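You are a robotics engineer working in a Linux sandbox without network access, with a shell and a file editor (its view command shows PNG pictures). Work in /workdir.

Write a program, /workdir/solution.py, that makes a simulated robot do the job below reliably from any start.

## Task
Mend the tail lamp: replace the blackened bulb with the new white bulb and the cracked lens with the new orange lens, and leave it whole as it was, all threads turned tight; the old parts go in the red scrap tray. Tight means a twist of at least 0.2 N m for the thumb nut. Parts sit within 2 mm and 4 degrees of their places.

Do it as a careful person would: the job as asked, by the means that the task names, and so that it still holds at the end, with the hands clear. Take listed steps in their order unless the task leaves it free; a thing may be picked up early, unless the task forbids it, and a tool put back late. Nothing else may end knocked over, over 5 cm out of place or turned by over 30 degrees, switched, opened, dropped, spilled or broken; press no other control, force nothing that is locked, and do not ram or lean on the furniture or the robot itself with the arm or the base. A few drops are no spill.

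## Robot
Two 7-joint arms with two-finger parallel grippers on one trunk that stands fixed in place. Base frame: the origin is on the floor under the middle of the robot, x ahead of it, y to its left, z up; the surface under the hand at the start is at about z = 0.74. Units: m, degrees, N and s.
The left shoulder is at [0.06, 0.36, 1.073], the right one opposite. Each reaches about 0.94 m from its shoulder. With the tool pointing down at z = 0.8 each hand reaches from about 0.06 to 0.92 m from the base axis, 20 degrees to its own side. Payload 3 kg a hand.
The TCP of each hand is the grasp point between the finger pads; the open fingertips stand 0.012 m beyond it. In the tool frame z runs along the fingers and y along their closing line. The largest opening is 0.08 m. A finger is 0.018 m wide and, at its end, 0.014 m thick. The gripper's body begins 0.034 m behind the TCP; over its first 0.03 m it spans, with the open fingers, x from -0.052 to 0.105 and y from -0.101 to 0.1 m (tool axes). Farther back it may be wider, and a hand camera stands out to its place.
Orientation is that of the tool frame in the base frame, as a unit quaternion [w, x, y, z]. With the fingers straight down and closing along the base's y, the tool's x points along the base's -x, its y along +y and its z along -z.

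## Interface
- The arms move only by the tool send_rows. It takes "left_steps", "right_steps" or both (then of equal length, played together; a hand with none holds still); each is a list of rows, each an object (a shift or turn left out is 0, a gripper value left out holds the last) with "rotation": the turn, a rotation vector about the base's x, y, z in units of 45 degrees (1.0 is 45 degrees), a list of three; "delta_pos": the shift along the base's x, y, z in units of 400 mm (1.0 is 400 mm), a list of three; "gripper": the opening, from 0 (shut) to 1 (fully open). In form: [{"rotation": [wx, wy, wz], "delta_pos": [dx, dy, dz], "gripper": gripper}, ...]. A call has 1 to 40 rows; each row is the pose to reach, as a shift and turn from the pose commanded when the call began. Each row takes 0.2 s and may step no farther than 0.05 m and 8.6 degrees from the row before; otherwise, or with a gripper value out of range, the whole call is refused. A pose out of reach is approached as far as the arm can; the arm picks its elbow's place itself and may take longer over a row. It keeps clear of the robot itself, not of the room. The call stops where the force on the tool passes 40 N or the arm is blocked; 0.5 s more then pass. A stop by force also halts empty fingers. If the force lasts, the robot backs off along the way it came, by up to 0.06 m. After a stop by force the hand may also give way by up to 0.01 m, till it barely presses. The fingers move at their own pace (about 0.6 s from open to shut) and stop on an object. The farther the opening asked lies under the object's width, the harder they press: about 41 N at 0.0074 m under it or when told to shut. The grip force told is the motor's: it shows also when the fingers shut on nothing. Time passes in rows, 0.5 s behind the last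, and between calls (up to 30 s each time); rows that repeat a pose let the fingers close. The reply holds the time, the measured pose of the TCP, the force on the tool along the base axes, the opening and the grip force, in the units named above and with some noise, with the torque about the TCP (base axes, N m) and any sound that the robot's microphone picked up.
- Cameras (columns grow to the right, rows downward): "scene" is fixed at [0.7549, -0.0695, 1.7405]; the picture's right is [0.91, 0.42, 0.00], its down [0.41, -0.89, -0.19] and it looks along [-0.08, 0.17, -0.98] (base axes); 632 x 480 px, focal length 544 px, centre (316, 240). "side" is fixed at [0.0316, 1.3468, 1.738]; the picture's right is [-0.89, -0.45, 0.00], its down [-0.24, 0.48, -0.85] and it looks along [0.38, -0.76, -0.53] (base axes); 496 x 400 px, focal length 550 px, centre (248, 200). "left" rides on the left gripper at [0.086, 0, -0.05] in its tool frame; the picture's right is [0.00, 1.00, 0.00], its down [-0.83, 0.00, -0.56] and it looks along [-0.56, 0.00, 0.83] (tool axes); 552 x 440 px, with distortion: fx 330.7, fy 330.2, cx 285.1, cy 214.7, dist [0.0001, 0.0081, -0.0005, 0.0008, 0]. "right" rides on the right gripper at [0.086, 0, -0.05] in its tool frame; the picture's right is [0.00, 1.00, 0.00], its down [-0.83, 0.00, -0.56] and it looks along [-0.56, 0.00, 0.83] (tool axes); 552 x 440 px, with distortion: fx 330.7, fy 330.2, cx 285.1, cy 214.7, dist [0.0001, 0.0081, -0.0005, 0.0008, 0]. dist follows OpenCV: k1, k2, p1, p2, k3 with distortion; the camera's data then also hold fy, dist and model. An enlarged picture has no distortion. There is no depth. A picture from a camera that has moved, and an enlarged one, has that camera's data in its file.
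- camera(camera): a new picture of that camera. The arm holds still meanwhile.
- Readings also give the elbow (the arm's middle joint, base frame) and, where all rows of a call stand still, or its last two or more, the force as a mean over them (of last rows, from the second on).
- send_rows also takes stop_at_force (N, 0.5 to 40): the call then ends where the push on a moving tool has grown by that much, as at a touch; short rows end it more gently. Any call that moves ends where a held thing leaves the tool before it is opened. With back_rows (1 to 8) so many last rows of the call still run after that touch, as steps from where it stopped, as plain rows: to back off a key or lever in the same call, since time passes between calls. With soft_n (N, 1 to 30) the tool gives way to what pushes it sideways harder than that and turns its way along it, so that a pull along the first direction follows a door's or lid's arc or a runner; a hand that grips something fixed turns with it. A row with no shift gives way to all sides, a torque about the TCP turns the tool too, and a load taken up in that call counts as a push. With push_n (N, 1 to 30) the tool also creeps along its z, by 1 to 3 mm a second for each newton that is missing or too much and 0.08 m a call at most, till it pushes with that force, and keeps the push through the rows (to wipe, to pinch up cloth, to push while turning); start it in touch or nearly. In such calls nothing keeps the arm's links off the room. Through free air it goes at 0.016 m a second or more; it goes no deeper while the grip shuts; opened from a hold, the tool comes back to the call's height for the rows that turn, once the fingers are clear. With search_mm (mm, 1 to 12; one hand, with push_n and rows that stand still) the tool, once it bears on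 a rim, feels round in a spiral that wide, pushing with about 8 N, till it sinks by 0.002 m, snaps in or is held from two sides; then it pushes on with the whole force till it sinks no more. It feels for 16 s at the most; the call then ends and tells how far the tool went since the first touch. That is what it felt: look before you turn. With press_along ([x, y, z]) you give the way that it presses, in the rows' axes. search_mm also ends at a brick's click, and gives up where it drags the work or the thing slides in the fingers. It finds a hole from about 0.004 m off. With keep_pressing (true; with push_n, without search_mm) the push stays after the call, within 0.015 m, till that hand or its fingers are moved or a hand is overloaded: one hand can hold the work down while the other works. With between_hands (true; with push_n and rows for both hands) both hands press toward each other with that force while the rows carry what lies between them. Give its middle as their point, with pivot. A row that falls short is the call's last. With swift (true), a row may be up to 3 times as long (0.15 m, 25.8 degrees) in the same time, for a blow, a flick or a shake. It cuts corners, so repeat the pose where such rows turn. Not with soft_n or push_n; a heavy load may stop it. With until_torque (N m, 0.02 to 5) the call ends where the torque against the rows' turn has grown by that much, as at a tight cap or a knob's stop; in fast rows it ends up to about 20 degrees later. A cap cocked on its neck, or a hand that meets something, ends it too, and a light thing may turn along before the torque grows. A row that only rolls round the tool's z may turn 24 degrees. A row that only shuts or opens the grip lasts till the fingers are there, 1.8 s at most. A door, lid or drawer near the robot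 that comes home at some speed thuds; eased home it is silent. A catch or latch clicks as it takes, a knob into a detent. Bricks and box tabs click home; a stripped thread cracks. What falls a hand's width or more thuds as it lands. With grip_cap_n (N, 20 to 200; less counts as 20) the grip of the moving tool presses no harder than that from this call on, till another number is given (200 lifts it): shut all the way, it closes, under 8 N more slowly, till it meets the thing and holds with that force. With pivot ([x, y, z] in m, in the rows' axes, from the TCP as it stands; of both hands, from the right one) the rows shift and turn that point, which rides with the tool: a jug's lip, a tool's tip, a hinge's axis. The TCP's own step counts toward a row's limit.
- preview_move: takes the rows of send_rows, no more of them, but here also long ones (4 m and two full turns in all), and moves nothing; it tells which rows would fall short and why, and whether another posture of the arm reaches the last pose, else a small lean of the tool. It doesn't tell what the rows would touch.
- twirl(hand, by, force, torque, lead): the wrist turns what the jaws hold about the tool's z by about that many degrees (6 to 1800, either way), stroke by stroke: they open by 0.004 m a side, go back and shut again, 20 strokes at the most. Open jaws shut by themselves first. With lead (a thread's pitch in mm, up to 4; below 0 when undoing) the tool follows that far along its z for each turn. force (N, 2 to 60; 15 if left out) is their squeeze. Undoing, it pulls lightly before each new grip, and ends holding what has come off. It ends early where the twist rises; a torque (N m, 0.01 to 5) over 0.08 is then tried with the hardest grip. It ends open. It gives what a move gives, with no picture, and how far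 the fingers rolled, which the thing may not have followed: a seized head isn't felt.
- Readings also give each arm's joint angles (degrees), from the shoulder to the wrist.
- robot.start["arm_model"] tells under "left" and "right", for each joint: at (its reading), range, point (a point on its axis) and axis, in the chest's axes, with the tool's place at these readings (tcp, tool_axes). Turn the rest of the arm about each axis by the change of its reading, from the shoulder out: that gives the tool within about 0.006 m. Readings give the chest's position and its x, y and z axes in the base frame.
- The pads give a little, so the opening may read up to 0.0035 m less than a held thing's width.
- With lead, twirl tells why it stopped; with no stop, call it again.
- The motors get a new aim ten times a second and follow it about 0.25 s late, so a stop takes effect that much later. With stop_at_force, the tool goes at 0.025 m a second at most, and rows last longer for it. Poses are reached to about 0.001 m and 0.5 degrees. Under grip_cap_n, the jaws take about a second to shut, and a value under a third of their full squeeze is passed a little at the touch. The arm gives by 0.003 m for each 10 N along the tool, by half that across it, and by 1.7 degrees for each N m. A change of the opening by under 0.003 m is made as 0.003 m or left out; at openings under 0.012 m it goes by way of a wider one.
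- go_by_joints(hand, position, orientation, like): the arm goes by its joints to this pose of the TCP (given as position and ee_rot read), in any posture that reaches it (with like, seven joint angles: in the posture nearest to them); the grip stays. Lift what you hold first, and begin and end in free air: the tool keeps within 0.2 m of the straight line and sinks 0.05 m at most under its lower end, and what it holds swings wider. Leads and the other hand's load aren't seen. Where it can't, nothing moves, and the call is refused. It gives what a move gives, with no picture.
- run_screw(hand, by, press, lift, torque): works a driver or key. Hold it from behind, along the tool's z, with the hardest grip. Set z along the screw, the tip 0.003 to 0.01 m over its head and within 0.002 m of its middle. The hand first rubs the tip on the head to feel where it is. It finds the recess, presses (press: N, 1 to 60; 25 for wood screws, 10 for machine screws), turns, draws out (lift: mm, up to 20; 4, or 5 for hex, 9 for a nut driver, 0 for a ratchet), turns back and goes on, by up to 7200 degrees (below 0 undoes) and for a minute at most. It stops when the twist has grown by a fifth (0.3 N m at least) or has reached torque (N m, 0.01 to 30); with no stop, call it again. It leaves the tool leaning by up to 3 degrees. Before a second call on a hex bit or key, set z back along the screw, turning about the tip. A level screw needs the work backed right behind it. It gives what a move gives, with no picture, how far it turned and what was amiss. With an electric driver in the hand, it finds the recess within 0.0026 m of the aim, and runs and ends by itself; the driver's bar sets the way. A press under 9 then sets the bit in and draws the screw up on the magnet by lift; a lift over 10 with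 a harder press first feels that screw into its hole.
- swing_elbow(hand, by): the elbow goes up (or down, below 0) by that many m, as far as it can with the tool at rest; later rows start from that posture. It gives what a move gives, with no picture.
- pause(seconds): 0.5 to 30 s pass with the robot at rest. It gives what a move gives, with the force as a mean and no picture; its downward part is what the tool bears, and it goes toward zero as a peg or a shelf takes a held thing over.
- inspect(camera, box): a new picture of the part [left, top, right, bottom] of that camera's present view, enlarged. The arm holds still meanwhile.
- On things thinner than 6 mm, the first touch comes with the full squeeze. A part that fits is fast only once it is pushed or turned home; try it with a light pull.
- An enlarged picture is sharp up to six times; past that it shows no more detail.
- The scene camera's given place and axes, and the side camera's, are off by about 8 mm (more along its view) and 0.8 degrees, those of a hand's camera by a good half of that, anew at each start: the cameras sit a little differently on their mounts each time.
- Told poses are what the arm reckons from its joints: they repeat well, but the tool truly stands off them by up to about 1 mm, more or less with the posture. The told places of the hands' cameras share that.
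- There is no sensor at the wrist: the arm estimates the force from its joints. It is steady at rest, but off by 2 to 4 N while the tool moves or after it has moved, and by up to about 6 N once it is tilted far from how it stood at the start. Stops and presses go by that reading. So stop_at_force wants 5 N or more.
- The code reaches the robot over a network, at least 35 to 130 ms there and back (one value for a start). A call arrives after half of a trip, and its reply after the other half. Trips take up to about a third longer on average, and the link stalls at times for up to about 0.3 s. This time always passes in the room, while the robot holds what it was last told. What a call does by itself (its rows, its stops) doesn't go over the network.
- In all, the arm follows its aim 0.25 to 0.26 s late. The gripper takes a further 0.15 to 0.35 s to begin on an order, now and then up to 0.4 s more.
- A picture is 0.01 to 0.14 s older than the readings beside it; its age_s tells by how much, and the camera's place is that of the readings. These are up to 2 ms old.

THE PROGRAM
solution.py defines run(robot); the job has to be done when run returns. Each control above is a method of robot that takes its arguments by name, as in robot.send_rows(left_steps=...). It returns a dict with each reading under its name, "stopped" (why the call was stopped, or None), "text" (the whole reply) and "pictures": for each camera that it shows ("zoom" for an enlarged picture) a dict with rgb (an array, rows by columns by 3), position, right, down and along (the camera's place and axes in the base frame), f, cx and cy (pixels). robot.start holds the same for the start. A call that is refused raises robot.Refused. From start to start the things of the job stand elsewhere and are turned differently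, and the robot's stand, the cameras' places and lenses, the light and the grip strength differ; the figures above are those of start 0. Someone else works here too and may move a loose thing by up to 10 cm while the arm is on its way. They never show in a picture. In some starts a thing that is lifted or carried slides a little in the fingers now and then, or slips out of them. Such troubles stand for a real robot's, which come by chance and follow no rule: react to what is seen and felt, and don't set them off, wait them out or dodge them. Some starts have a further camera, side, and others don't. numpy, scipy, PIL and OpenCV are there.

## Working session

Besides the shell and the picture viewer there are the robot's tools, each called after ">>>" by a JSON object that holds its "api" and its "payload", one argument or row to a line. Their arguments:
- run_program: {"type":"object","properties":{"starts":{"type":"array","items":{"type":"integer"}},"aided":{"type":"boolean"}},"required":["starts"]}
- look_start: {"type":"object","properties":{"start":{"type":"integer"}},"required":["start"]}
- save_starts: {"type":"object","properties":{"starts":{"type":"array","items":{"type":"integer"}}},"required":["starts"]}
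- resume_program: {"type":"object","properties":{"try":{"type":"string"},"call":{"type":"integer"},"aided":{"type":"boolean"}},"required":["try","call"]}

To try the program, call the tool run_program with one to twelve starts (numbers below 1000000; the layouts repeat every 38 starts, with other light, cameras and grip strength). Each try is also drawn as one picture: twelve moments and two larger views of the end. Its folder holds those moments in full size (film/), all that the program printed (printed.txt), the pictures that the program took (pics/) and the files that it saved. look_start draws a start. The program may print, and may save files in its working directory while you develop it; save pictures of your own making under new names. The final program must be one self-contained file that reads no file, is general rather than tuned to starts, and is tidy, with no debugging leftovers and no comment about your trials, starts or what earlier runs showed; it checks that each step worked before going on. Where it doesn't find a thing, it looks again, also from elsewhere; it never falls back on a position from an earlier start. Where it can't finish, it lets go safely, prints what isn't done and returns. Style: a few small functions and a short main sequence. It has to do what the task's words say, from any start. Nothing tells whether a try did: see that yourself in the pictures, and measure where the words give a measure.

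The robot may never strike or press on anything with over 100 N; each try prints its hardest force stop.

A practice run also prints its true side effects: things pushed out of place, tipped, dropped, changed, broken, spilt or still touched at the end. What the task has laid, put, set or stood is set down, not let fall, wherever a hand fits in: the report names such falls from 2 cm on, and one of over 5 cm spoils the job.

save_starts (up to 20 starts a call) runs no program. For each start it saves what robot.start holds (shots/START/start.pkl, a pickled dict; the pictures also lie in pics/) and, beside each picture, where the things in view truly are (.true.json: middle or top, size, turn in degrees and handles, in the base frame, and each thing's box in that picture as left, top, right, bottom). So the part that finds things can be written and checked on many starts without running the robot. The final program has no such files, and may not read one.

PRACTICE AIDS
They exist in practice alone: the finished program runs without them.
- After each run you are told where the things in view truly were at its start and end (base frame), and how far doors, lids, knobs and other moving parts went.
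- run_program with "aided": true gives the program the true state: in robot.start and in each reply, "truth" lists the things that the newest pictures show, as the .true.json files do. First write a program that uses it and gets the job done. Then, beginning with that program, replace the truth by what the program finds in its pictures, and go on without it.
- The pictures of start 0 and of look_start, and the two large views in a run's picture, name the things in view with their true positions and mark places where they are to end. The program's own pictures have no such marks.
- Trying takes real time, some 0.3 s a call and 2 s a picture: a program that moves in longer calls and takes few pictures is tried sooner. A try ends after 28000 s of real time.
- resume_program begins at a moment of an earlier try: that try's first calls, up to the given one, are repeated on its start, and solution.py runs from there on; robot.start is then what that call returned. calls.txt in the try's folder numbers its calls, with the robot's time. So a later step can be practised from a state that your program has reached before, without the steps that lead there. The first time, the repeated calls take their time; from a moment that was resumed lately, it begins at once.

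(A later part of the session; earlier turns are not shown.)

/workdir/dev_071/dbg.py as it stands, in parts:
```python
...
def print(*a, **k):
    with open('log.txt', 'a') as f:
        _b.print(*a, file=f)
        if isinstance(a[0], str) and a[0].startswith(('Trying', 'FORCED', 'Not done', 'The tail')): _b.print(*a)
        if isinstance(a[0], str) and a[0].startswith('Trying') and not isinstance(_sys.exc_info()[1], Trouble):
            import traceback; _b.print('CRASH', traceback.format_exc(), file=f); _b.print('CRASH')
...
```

```bash
cd /workdir && cmp solution.py clean_v7.py && cmp solution.py runs/072_start6015/solution.py && echo same; grep -n "open(\|pickle\|truth\|imwrite\|print(\|^import\|^from" solution.py; grep -n "#" solution.py; awk 'length>120' solution.py | wc -l; python3 - <<'E'
import ast,re
s=open('/workdir/solution.py').read(); t=ast.parse(s)
names=[n.name for n in ast.walk(t) if isinstance(n,(ast.FunctionDef,ast.ClassDef))]+[x.id for n in t.body if isinstance(n,ast.Assign) for tg in n.targets for x in ast.walk(tg) if isinstance(x,ast.Name)]
print('unused:',[n for n in names if len(re.findall(r'\b'+n+r'\b',s))<2])
E
```

```text
same
2:from collections import namedtuple
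3:from contextlib import suppress
4:from dataclasses import dataclass, field
5:from itertools import cycle, product
7:import cv2
8:import numpy as np
9:from scipy import ndimage
10:from scipy.spatial.transform import Rotation
1620:            print(f"Trying to {task}: {trouble}")
1641:    print("Not done: " + "; ".join(step[0] for step in steps) if steps else "The tail lamp is mended.")
22:# ---------------------------------------------------------------- geometry
115:# ---------------------------------------------------------------- seeing
339:# ---------------------------------------------------------------- the things
452:# ---------------------------------------------------------------- moving
680:# ---------------------------------------------------------------- the table
730:# ---------------------------------------------------------------- the bench
820:    # ------------------------------------------------------------ getting about
851:    # ------------------------------------------------------------ looking
1045:    # ------------------------------------------------------------ taking and laying
1317:# ---------------------------------------------------------------- the steps
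0
unused: ['run', '__post_init__']
```

>>> {"api": "run_program", "payload": {
  "starts": [7004,7007,7010,7013,7016,7019,7022,7025,7028,7031,7034,7037]
}}

```text
start 7004: the program ran to its end; ended at 1058 s after 498 calls; force stops 0; side effects: none; picture: runs/073_start7004/film.png
truly, at the start (base frame, m): tail lamp body middle [0.766, 0.123, 0.766], turned -106.0 degrees; orange lens middle [0.612, 0.244, 0.76], turned 151.0 degrees; red lens middle [0.766, 0.123, 0.782], turned -106.0 degrees; white lens middle [0.749, 0.063, 0.782], turned -106.0 degrees; chrome bezel middle [0.766, 0.123, 0.773], turned -106.0 degrees; white bulb middle [0.567, 0.153, 0.751], turned -133.0 degrees; thumb nut middle [0.796, 0.225, 0.786], turned -106.0 degrees; thumb nut middle [0.737, 0.021, 0.786], turned -106.0 degrees; cracked lens middle [0.784, 0.182, 0.782], turned -106.0 degrees; red scrap tray inside top [0.72, -0.205, 0.744], turned -90.0 degrees; red scrap tray middle [0.72, -0.205, 0.755], turned -90.0 degrees; drilled block middle [0.74, 0.385, 0.749], turned -90.0 degrees
truly, at the end (base frame, m): tail lamp body middle [0.761, 0.12, 0.766], turned -105.0 degrees; orange lens middle [0.777, 0.18, 0.782], turned 153.0 degrees; red lens middle [0.761, 0.12, 0.782], turned -108.0 degrees; white lens middle [0.745, 0.06, 0.782], turned -114.0 degrees; chrome bezel middle [0.761, 0.12, 0.773], turned -105.0 degrees; white bulb middle [0.778, 0.18, 0.768], turned -151.0 degrees; thumb nut middle [0.789, 0.222, 0.786], turned 128.0 degrees; thumb nut middle [0.733, 0.018, 0.786], turned 169.0 degrees; blackened bulb middle [0.712, -0.168, 0.766], turned -87.0 degrees; cracked lens middle [0.72, -0.221, 0.764], turned 1.0 degrees;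 red scrap tray inside top [0.72, -0.205, 0.744], turned -90.0 degrees; drilled block middle [0.74, 0.385, 0.749], turned -90.0 degrees
Trying to screw a thumb nut tight: the thumb nut slipped out of the fingers
The tail lamp is mended.

start 7007: the program ran to its end; ended at 1071 s after 516 calls; force stops 0; side effects: none; picture: runs/073_start7007/film.png
truly, at the start (base frame, m): tail lamp body middle [0.713, 0.055, 0.766], turned -26.0 degrees; orange lens middle [0.735, 0.2, 0.76], turned 34.0 degrees; red lens middle [0.713, 0.055, 0.782], turned -26.0 degrees; white lens middle [0.769, 0.027, 0.782], turned -26.0 degrees; chrome bezel middle [0.713, 0.055, 0.773], turned -26.0 degrees; white bulb middle [0.926, 0.31, 0.751], turned 107.0 degrees; thumb nut middle [0.618, 0.101, 0.786], turned -26.0 degrees; thumb nut middle [0.809, 0.008, 0.786], turned -26.0 degrees; cracked lens middle [0.657, 0.082, 0.782], turned -26.0 degrees; red scrap tray inside top [0.77, -0.155, 0.744], turned -90.0 degrees; red scrap tray middle [0.77, -0.155, 0.755], turned -90.0 degrees; drilled block middle [0.79, 0.435, 0.749], turned -90.0 degrees
truly, at the end (base frame, m): tail lamp body middle [0.711, 0.054, 0.766], turned -27.0 degrees; orange lens middle [0.656, 0.083, 0.782], turned 121.0 degrees; red lens middle [0.711, 0.053, 0.782], turned -28.0 degrees; white lens middle [0.766, 0.025, 0.782], turned -28.0 degrees; chrome bezel middle [0.711, 0.053, 0.773], turned -27.0 degrees; white bulb middle [0.656, 0.082, 0.768], turned -22.0 degrees; thumb nut middle [0.617, 0.102, 0.786], turned -151.0 degrees; thumb nut middle [0.806, 0.005, 0.786], turned -104.0 degrees; blackened bulb middle [0.761, -0.11, 0.766], turned -88.0 degrees; cracked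 lens middle [0.77, -0.171, 0.764], turned 0.0 degrees; red scrap tray inside top [0.77, -0.155, 0.744], turned -90.0 degrees
Trying to fit the new bulb: the hand doesn't reach the place for the new bulb
Trying to fit the new bulb: the hand doesn't reach the place for the new bulb
The tail lamp is mended.

start 7010: the program ran to its end; ended at 1165 s after 556 calls; force stops 0; side effects: none; picture: runs/073_start7010/film.png
truly, at the start (base frame, m): tail lamp body middle [0.706, 0.232, 0.766], turned -152.0 degrees; orange lens middle [0.945, 0.364, 0.76], turned 135.0 degrees; red lens middle [0.706, 0.232, 0.782], turned -152.0 degrees; white lens middle [0.651, 0.204, 0.782], turned -152.0 degrees; chrome bezel middle [0.706, 0.232, 0.773], turned -152.0 degrees; white bulb middle [0.659, 0.5, 0.751], turned -69.0 degrees; thumb nut middle [0.8, 0.281, 0.786], turned -152.0 degrees; thumb nut middle [0.612, 0.183, 0.786], turned -152.0 degrees; cracked lens middle [0.761, 0.261, 0.782], turned -152.0 degrees; red scrap tray inside top [0.77, -0.105, 0.744], turned -90.0 degrees; red scrap tray middle [0.77, -0.105, 0.755], turned -90.0 degrees; drilled block middle [0.79, 0.485, 0.749], turned -90.0 degrees
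truly, at the end (base frame, m): tail lamp body middle [0.705, 0.232, 0.766], turned -152.0 degrees; orange lens middle [0.759, 0.262, 0.782], turned 124.0 degrees; red lens middle [0.704, 0.232, 0.782], turned -152.0 degrees; white lens middle [0.65, 0.203, 0.782], turned -152.0 degrees; chrome bezel middle [0.704, 0.232, 0.773], turned -152.0 degrees; white bulb middle [0.759, 0.262, 0.768], turned 179.0 degrees; thumb nut middle [0.798, 0.283, 0.786], turned 62.0 degrees; thumb nut middle [0.612, 0.182, 0.786], turned 175.0 degrees; blackened bulb middle [0.754, -0.06, 0.766], turned -90.0 degrees; cracked lens middle [0.77, -0.121, 0.764], turned 1.0 degrees; red scrap tray inside top [0.77, -0.105, 0.744], turned -90.0 degrees
Trying to fit the new lens: the hand doesn't reach the place for the new lens
Trying to fit the new lens: the hand doesn't reach the place for the new lens
Trying to fit the new lens: the hand doesn't reach the place for the new lens
Trying to fit the new lens: the hand doesn't reach the place for the new lens
Trying to put the bezel back: the bezel isn't to be seen
The tail lamp is mended.

start 7013: the program ran to its end; ended at 1080 s after 513 calls; force stops 0; side effects: none; picture: runs/073_start7013/film.png
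truly, at the start (base frame, m): tail lamp body middle [0.751, 0.0, 0.766], turned -136.0 degrees; orange lens middle [0.611, 0.2, 0.76], turned 108.0 degrees; red lens middle [0.751, 0.0, 0.782], turned -136.0 degrees; white lens middle [0.706, -0.043, 0.782], turned -136.0 degrees; chrome bezel middle [0.751, 0.0, 0.773], turned -136.0 degrees; white bulb middle [0.747, 0.149, 0.751], turned -125.0 degrees; thumb nut middle [0.827, 0.074, 0.786], turned -136.0 degrees; thumb nut middle [0.674, -0.073, 0.786], turned -136.0 degrees; cracked lens middle [0.795, 0.043, 0.782], turned -136.0 degrees; red scrap tray inside top [0.72, -0.255, 0.744], turned -90.0 degrees; red scrap tray middle [0.72, -0.255, 0.755], turned -90.0 degrees; drilled block middle [0.74, 0.335, 0.749], turned -90.0 degrees
truly, at the end (base frame, m): tail lamp body middle [0.751, 0.0, 0.766], turned -136.0 degrees; orange lens middle [0.795, 0.043, 0.782], turned 87.0 degrees; red lens middle [0.751, 0.0, 0.782], turned -132.0 degrees; white lens middle [0.707, -0.044, 0.782], turned -132.0 degrees; chrome bezel middle [0.751, 0.0, 0.773], turned -136.0 degrees; white bulb middle [0.795, 0.043, 0.768], turned -174.0 degrees; thumb nut middle [0.827, 0.074, 0.786], turned 129.0 degrees; thumb nut middle [0.675, -0.074, 0.786], turned 156.0 degrees; blackened bulb middle [0.728, -0.301, 0.766], turned -87.0 degrees; cracked lens middle [0.72, -0.24, 0.764], turned 0.0 degrees; red scrap tray inside top [0.72, -0.255, 0.744], turned -90.0 degrees
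The tail lamp is mended.

start 7016: the program ran to its end; ended at 1061 s after 491 calls; force stops 0; side effects: none; picture: runs/073_start7016/film.png
truly, at the start (base frame, m): tail lamp body middle [0.742, -0.057, 0.766], turned -89.0 degrees; orange lens middle [0.652, 0.222, 0.76], turned 116.0 degrees; red lens middle [0.742, -0.057, 0.782], turned -89.0 degrees; white lens middle [0.744, -0.119, 0.782], turned -89.0 degrees; chrome bezel middle [0.742, -0.057, 0.773], turned -89.0 degrees; white bulb middle [0.738, 0.161, 0.751], turned -11.0 degrees; thumb nut middle [0.74, 0.049, 0.786], turned -89.0 degrees; thumb nut middle [0.745, -0.163, 0.786], turned -89.0 degrees; cracked lens middle [0.741, 0.005, 0.782], turned -89.0 degrees; red scrap tray inside top [0.77, -0.305, 0.744], turned -90.0 degrees; red scrap tray middle [0.77, -0.305, 0.755], turned -90.0 degrees; drilled block middle [0.79, 0.285, 0.749], turned -90.0 degrees
truly, at the end (base frame, m): tail lamp body middle [0.74, -0.058, 0.766], turned -90.0 degrees; orange lens middle [0.74, 0.004, 0.782], turned 141.0 degrees; red lens middle [0.74, -0.058, 0.782], turned -87.0 degrees; white lens middle [0.741, -0.12, 0.782], turned -83.0 degrees; chrome bezel middle [0.74, -0.058, 0.773], turned -90.0 degrees; white bulb middle [0.74, 0.004, 0.768], turned -127.0 degrees; thumb nut middle [0.739, 0.048, 0.786], turned 147.0 degrees; thumb nut middle [0.741, -0.164, 0.786], turned -133.0 degrees; blackened bulb middle [0.778, -0.344, 0.766], turned -89.0 degrees; cracked lens middle [0.769, -0.291, 0.764], turned 0.0 degrees; red scrap tray inside top [0.77, -0.305, 0.744], turned -90.0 degrees
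The tail lamp is mended.

start 7019: the program ran to its end; ended at 1059 s after 493 calls; force stops 0; side effects: none; picture: runs/073_start7019/film.png
truly, at the start (base frame, m): tail lamp body middle [0.74, 0.033, 0.766], turned -111.0 degrees; orange lens middle [0.874, 0.206, 0.76], turned 154.0 degrees; red lens middle [0.74, 0.033, 0.782], turned -111.0 degrees; white lens middle [0.718, -0.025, 0.782], turned -111.0 degrees; chrome bezel middle [0.74, 0.033, 0.773], turned -111.0 degrees; white bulb middle [0.7, 0.268, 0.751], turned 24.0 degrees; thumb nut middle [0.777, 0.133, 0.786], turned -111.0 degrees; thumb nut middle [0.703, -0.066, 0.786], turned -111.0 degrees; cracked lens middle [0.762, 0.091, 0.782], turned -111.0 degrees; red scrap tray inside top [0.82, -0.205, 0.744], turned -90.0 degrees; red scrap tray middle [0.82, -0.205, 0.755], turned -90.0 degrees; drilled block middle [0.84, 0.385, 0.749], turned -90.0 degrees
truly, at the end (base frame, m): tail lamp body middle [0.74, 0.032, 0.766], turned -111.0 degrees; orange lens middle [0.762, 0.09, 0.782], turned 151.0 degrees; red lens middle [0.74, 0.032, 0.782], turned -111.0 degrees; white lens middle [0.718, -0.026, 0.782], turned -111.0 degrees; chrome bezel middle [0.739, 0.032, 0.773], turned -111.0 degrees; white bulb middle [0.762, 0.09, 0.768], turned -124.0 degrees; thumb nut middle [0.777, 0.131, 0.786], turned 151.0 degrees; thumb nut middle [0.702, -0.067, 0.786], turned -147.0 degrees; blackened bulb middle [0.793, -0.167, 0.766], turned -89.0 degrees; cracked lens middle [0.814, -0.22, 0.764], turned -169.0 degrees; red scrap tray inside top [0.818, -0.205, 0.744], turned -89.0 degrees
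The tail lamp is mended.

start 7022: the program ran to its end; ended at 1071 s after 509 calls; force stops 0; side effects: none; picture: runs/073_start7022/film.png
truly, at the start (base frame, m): tail lamp body middle [0.775, 0.119, 0.766], turned -55.0 degrees; orange lens middle [0.616, 0.217, 0.76], turned 158.0 degrees; red lens middle [0.775, 0.12, 0.782], turned -55.0 degrees; white lens middle [0.811, 0.068, 0.782], turned -55.0 degrees; chrome bezel middle [0.775, 0.12, 0.773], turned -55.0 degrees; white bulb middle [0.697, 0.323, 0.751], turned 52.0 degrees; thumb nut middle [0.715, 0.207, 0.786], turned -55.0 degrees; thumb nut middle [0.836, 0.032, 0.786], turned -55.0 degrees; cracked lens middle [0.74, 0.171, 0.782], turned -55.0 degrees; red scrap tray inside top [0.77, -0.155, 0.744], turned -90.0 degrees; red scrap tray middle [0.77, -0.155, 0.755], turned -90.0 degrees; drilled block middle [0.79, 0.435, 0.749], turned -90.0 degrees
truly, at the end (base frame, m): tail lamp body middle [0.775, 0.118, 0.766], turned -55.0 degrees; orange lens middle [0.739, 0.169, 0.782], turned 158.0 degrees; red lens middle [0.775, 0.118, 0.782], turned -56.0 degrees; white lens middle [0.81, 0.067, 0.782], turned -56.0 degrees; chrome bezel middle [0.774, 0.118, 0.773], turned -56.0 degrees; white bulb middle [0.74, 0.169, 0.768], turned -122.0 degrees; thumb nut middle [0.715, 0.206, 0.786], turned 128.0 degrees; thumb nut middle [0.835, 0.031, 0.786], turned -123.0 degrees; blackened bulb middle [0.761, -0.111, 0.766], turned -90.0 degrees; cracked lens middle [0.769, -0.17, 0.764], turned 0.0 degrees; red scrap tray inside top [0.77, -0.155, 0.744], turned -90.0 degrees
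The tail lamp is mended.

start 7025: the program ran to its end; ended at 1035 s after 487 calls; force stops 0; side effects: none; picture: runs/073_start7025/film.png
truly, at the start (base frame, m): tail lamp body middle [0.738, 0.133, 0.766], turned -105.0 degrees; orange lens middle [0.605, 0.497, 0.76], turned 123.0 degrees; red lens middle [0.738, 0.133, 0.782], turned -105.0 degrees; white lens middle [0.722, 0.073, 0.782], turned -105.0 degrees; chrome bezel middle [0.738, 0.133, 0.773], turned -105.0 degrees; white bulb middle [0.605, 0.336, 0.751], turned -138.0 degrees; thumb nut middle [0.766, 0.235, 0.786], turned -105.0 degrees; thumb nut middle [0.711, 0.03, 0.786], turned -105.0 degrees; cracked lens middle [0.755, 0.192, 0.782], turned -105.0 degrees; red scrap tray inside top [0.72, -0.105, 0.744], turned -90.0 degrees; red scrap tray middle [0.72, -0.105, 0.755], turned -90.0 degrees; drilled block middle [0.74, 0.485, 0.749], turned -90.0 degrees
truly, at the end (base frame, m): tail lamp body middle [0.74, 0.132, 0.766], turned -105.0 degrees; orange lens middle [0.756, 0.192, 0.782], turned 123.0 degrees; red lens middle [0.739, 0.131, 0.782], turned -105.0 degrees; white lens middle [0.723, 0.072, 0.782], turned -106.0 degrees; chrome bezel middle [0.739, 0.132, 0.773], turned -106.0 degrees; white bulb middle [0.756, 0.192, 0.768], turned -121.0 degrees; thumb nut middle [0.768, 0.234, 0.786], turned 103.0 degrees; thumb nut middle [0.712, 0.03, 0.786], turned -175.0 degrees; blackened bulb middle [0.729, -0.06, 0.766], turned -89.0 degrees; cracked lens middle [0.719, -0.122, 0.764], turned 1.0 degrees; red scrap tray inside top [0.72, -0.105, 0.744], turned -90.0 degrees
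The tail lamp is mended.

start 7028: the program ran to its end; ended at 1028 s after 493 calls; force stops 0; side effects: none; picture: runs/073_start7028/film.png
truly, at the start (base frame, m): tail lamp body middle [0.547, 0.298, 0.766], turned -94.0 degrees; orange lens middle [0.667, 0.06, 0.76], turned -29.0 degrees; red lens middle [0.547, 0.298, 0.782], turned -94.0 degrees; white lens middle [0.543, 0.236, 0.782], turned -94.0 degrees; chrome bezel middle [0.547, 0.298, 0.773], turned -94.0 degrees; white bulb middle [0.636, 0.215, 0.751], turned 141.0 degrees; thumb nut middle [0.555, 0.404, 0.786], turned -94.0 degrees; thumb nut middle [0.539, 0.192, 0.786], turned -94.0 degrees; cracked lens middle [0.552, 0.36, 0.782], turned -94.0 degrees; red scrap tray inside top [0.629, -0.122, 0.744], turned -75.0 degrees; red scrap tray middle [0.629, -0.122, 0.755], turned -75.0 degrees
truly, at the end (base frame, m): tail lamp body middle [0.547, 0.295, 0.766], turned -94.0 degrees; orange lens middle [0.552, 0.357, 0.782], turned 37.0 degrees; red lens middle [0.547, 0.295, 0.782], turned -95.0 degrees; white lens middle [0.542, 0.233, 0.782], turned -95.0 degrees; chrome bezel middle [0.547, 0.295, 0.773], turned -95.0 degrees; white bulb middle [0.552, 0.357, 0.768], turned -64.0 degrees; thumb nut middle [0.555, 0.401, 0.786], turned 132.0 degrees; thumb nut middle [0.539, 0.189, 0.786], turned -103.0 degrees; blackened bulb middle [0.635, -0.082, 0.766], turned -74.0 degrees; cracked lens middle [0.62, -0.14, 0.764], turned -158.0 degrees; red scrap tray inside top [0.629, -0.122, 0.744], turned -75.0 degrees
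The tail lamp is mended.

start 7031: the program ran to its end; ended at 1044 s after 497 calls; force stops 0; side effects: none; picture: runs/073_start7031/film.png
truly, at the start (base frame, m): tail lamp body middle [0.643, 0.118, 0.766], turned -106.0 degrees; orange lens middle [0.529, 0.319, 0.76], turned 11.0 degrees; red lens middle [0.643, 0.118, 0.782], turned -106.0 degrees; white lens middle [0.626, 0.058, 0.782], turned -106.0 degrees; chrome bezel middle [0.643, 0.118, 0.773], turned -106.0 degrees; white bulb middle [0.632, 0.356, 0.751], turned -73.0 degrees; thumb nut middle [0.672, 0.219, 0.786], turned -106.0 degrees; thumb nut middle [0.614, 0.016, 0.786], turned -106.0 degrees; cracked lens middle [0.66, 0.177, 0.782], turned -106.0 degrees; red scrap tray inside top [0.67, -0.155, 0.744], turned -90.0 degrees; red scrap tray middle [0.67, -0.155, 0.755], turned -90.0 degrees; drilled block middle [0.69, 0.435, 0.749], turned -90.0 degrees; tail lamp leaflet middle [0.894, 0.24, 0.873], turned -81.0 degrees
truly, at the end (base frame, m): tail lamp body middle [0.64, 0.115, 0.766], turned -106.0 degrees; orange lens middle [0.656, 0.175, 0.782], turned 12.0 degrees; red lens middle [0.64, 0.116, 0.782], turned -106.0 degrees; white lens middle [0.623, 0.056, 0.782], turned -106.0 degrees; chrome bezel middle [0.639, 0.116, 0.773], turned -106.0 degrees; white bulb middle [0.656, 0.175, 0.768], turned 180.0 degrees; thumb nut middle [0.668, 0.218, 0.786], turned 168.0 degrees; thumb nut middle [0.611, 0.013, 0.786], turned -160.0 degrees; blackened bulb middle [0.678, -0.11, 0.766], turned -89.0 degrees; cracked lens middle [0.669, -0.174, 0.764], turned 0.0 degrees; red scrap tray inside top [0.67, -0.155, 0.744], turned -90.0 degrees;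 drilled block middle [0.69, 0.435, 0.749], turned -90.0 degrees
The tail lamp is mended.

start 7034: the program ran to its end; ended at 1012 s after 463 calls; force stops 0; side effects: none; picture: runs/073_start7034/film.png
truly, at the start (base frame, m): tail lamp body middle [0.531, 0.089, 0.766], turned -81.0 degrees; orange lens middle [0.677, 0.112, 0.76], turned -179.0 degrees; red lens middle [0.531, 0.089, 0.782], turned -81.0 degrees; white lens middle [0.54, 0.027, 0.782], turned -81.0 degrees; chrome bezel middle [0.531, 0.089, 0.773], turned -81.0 degrees; white bulb middle [0.705, 0.293, 0.751], turned 113.0 degrees; thumb nut middle [0.515, 0.193, 0.786], turned -81.0 degrees; thumb nut middle [0.547, -0.016, 0.786], turned -81.0 degrees; cracked lens middle [0.521, 0.15, 0.782], turned -81.0 degrees; red scrap tray inside top [0.67, -0.155, 0.744], turned -90.0 degrees; red scrap tray middle [0.67, -0.155, 0.755], turned -90.0 degrees; drilled block middle [0.69, 0.435, 0.749], turned -90.0 degrees
truly, at the end (base frame, m): tail lamp body middle [0.528, 0.093, 0.766], turned -81.0 degrees; orange lens middle [0.518, 0.154, 0.782], turned 179.0 degrees; red lens middle [0.527, 0.093, 0.782], turned -81.0 degrees; white lens middle [0.537, 0.031, 0.782], turned -81.0 degrees; chrome bezel middle [0.527, 0.093, 0.773], turned -81.0 degrees; white bulb middle [0.518, 0.154, 0.768], turned -123.0 degrees; thumb nut middle [0.511, 0.197, 0.786], turned 108.0 degrees; thumb nut middle [0.544, -0.012, 0.786], turned -162.0 degrees; blackened bulb middle [0.678, -0.111, 0.766], turned -91.0 degrees; cracked lens middle [0.669, -0.171, 0.764], turned 0.0 degrees; red scrap tray inside top [0.67, -0.155, 0.744], turned -90.0 degrees; drilled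 block middle [0.69, 0.435, 0.749], turned -90.0 degrees
The tail lamp is mended.

start 7037: the program ran to its end; ended at 935 s after 435 calls; force stops 0; side effects: none; picture: runs/073_start7037/film.png
truly, at the start (base frame, m): tail lamp body middle [0.541, 0.177, 0.766], turned -153.0 degrees; orange lens middle [0.456, 0.345, 0.76], turned -86.0 degrees; red lens middle [0.541, 0.177, 0.782], turned -153.0 degrees; white lens middle [0.486, 0.148, 0.782], turned -153.0 degrees; chrome bezel middle [0.541, 0.177, 0.773], turned -153.0 degrees; white bulb middle [0.495, 0.448, 0.751], turned -111.0 degrees; thumb nut middle [0.635, 0.226, 0.786], turned -153.0 degrees; thumb nut middle [0.447, 0.128, 0.786], turned -153.0 degrees; cracked lens middle [0.596, 0.206, 0.782], turned -153.0 degrees; red scrap tray inside top [0.62, -0.155, 0.744], turned -90.0 degrees; red scrap tray middle [0.62, -0.155, 0.755], turned -90.0 degrees; drilled block middle [0.64, 0.435, 0.749], turned -90.0 degrees; tail lamp leaflet middle [0.872, 0.197, 0.873], turned -104.0 degrees
truly, at the end (base frame, m): tail lamp body middle [0.54, 0.176, 0.766], turned -152.0 degrees; orange lens middle [0.594, 0.206, 0.782], turned -142.0 degrees; red lens middle [0.54, 0.176, 0.782], turned -152.0 degrees; white lens middle [0.486, 0.147, 0.782], turned -152.0 degrees; chrome bezel middle [0.54, 0.176, 0.773], turned -152.0 degrees; white bulb middle [0.595, 0.205, 0.768], turned -68.0 degrees; thumb nut middle [0.634, 0.226, 0.786], turned -159.0 degrees; thumb nut middle [0.447, 0.125, 0.786], turned 27.0 degrees; blackened bulb middle [0.636, -0.111, 0.766], turned -89.0 degrees; cracked lens middle [0.62, -0.171, 0.764], turned 0.0 degrees; red scrap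 tray inside top [0.62, -0.155, 0.744], turned -90.0 degrees; drilled block middle [0.64, 0.435, 0.749], turned -90.0 degrees
The tail lamp is mended.
```

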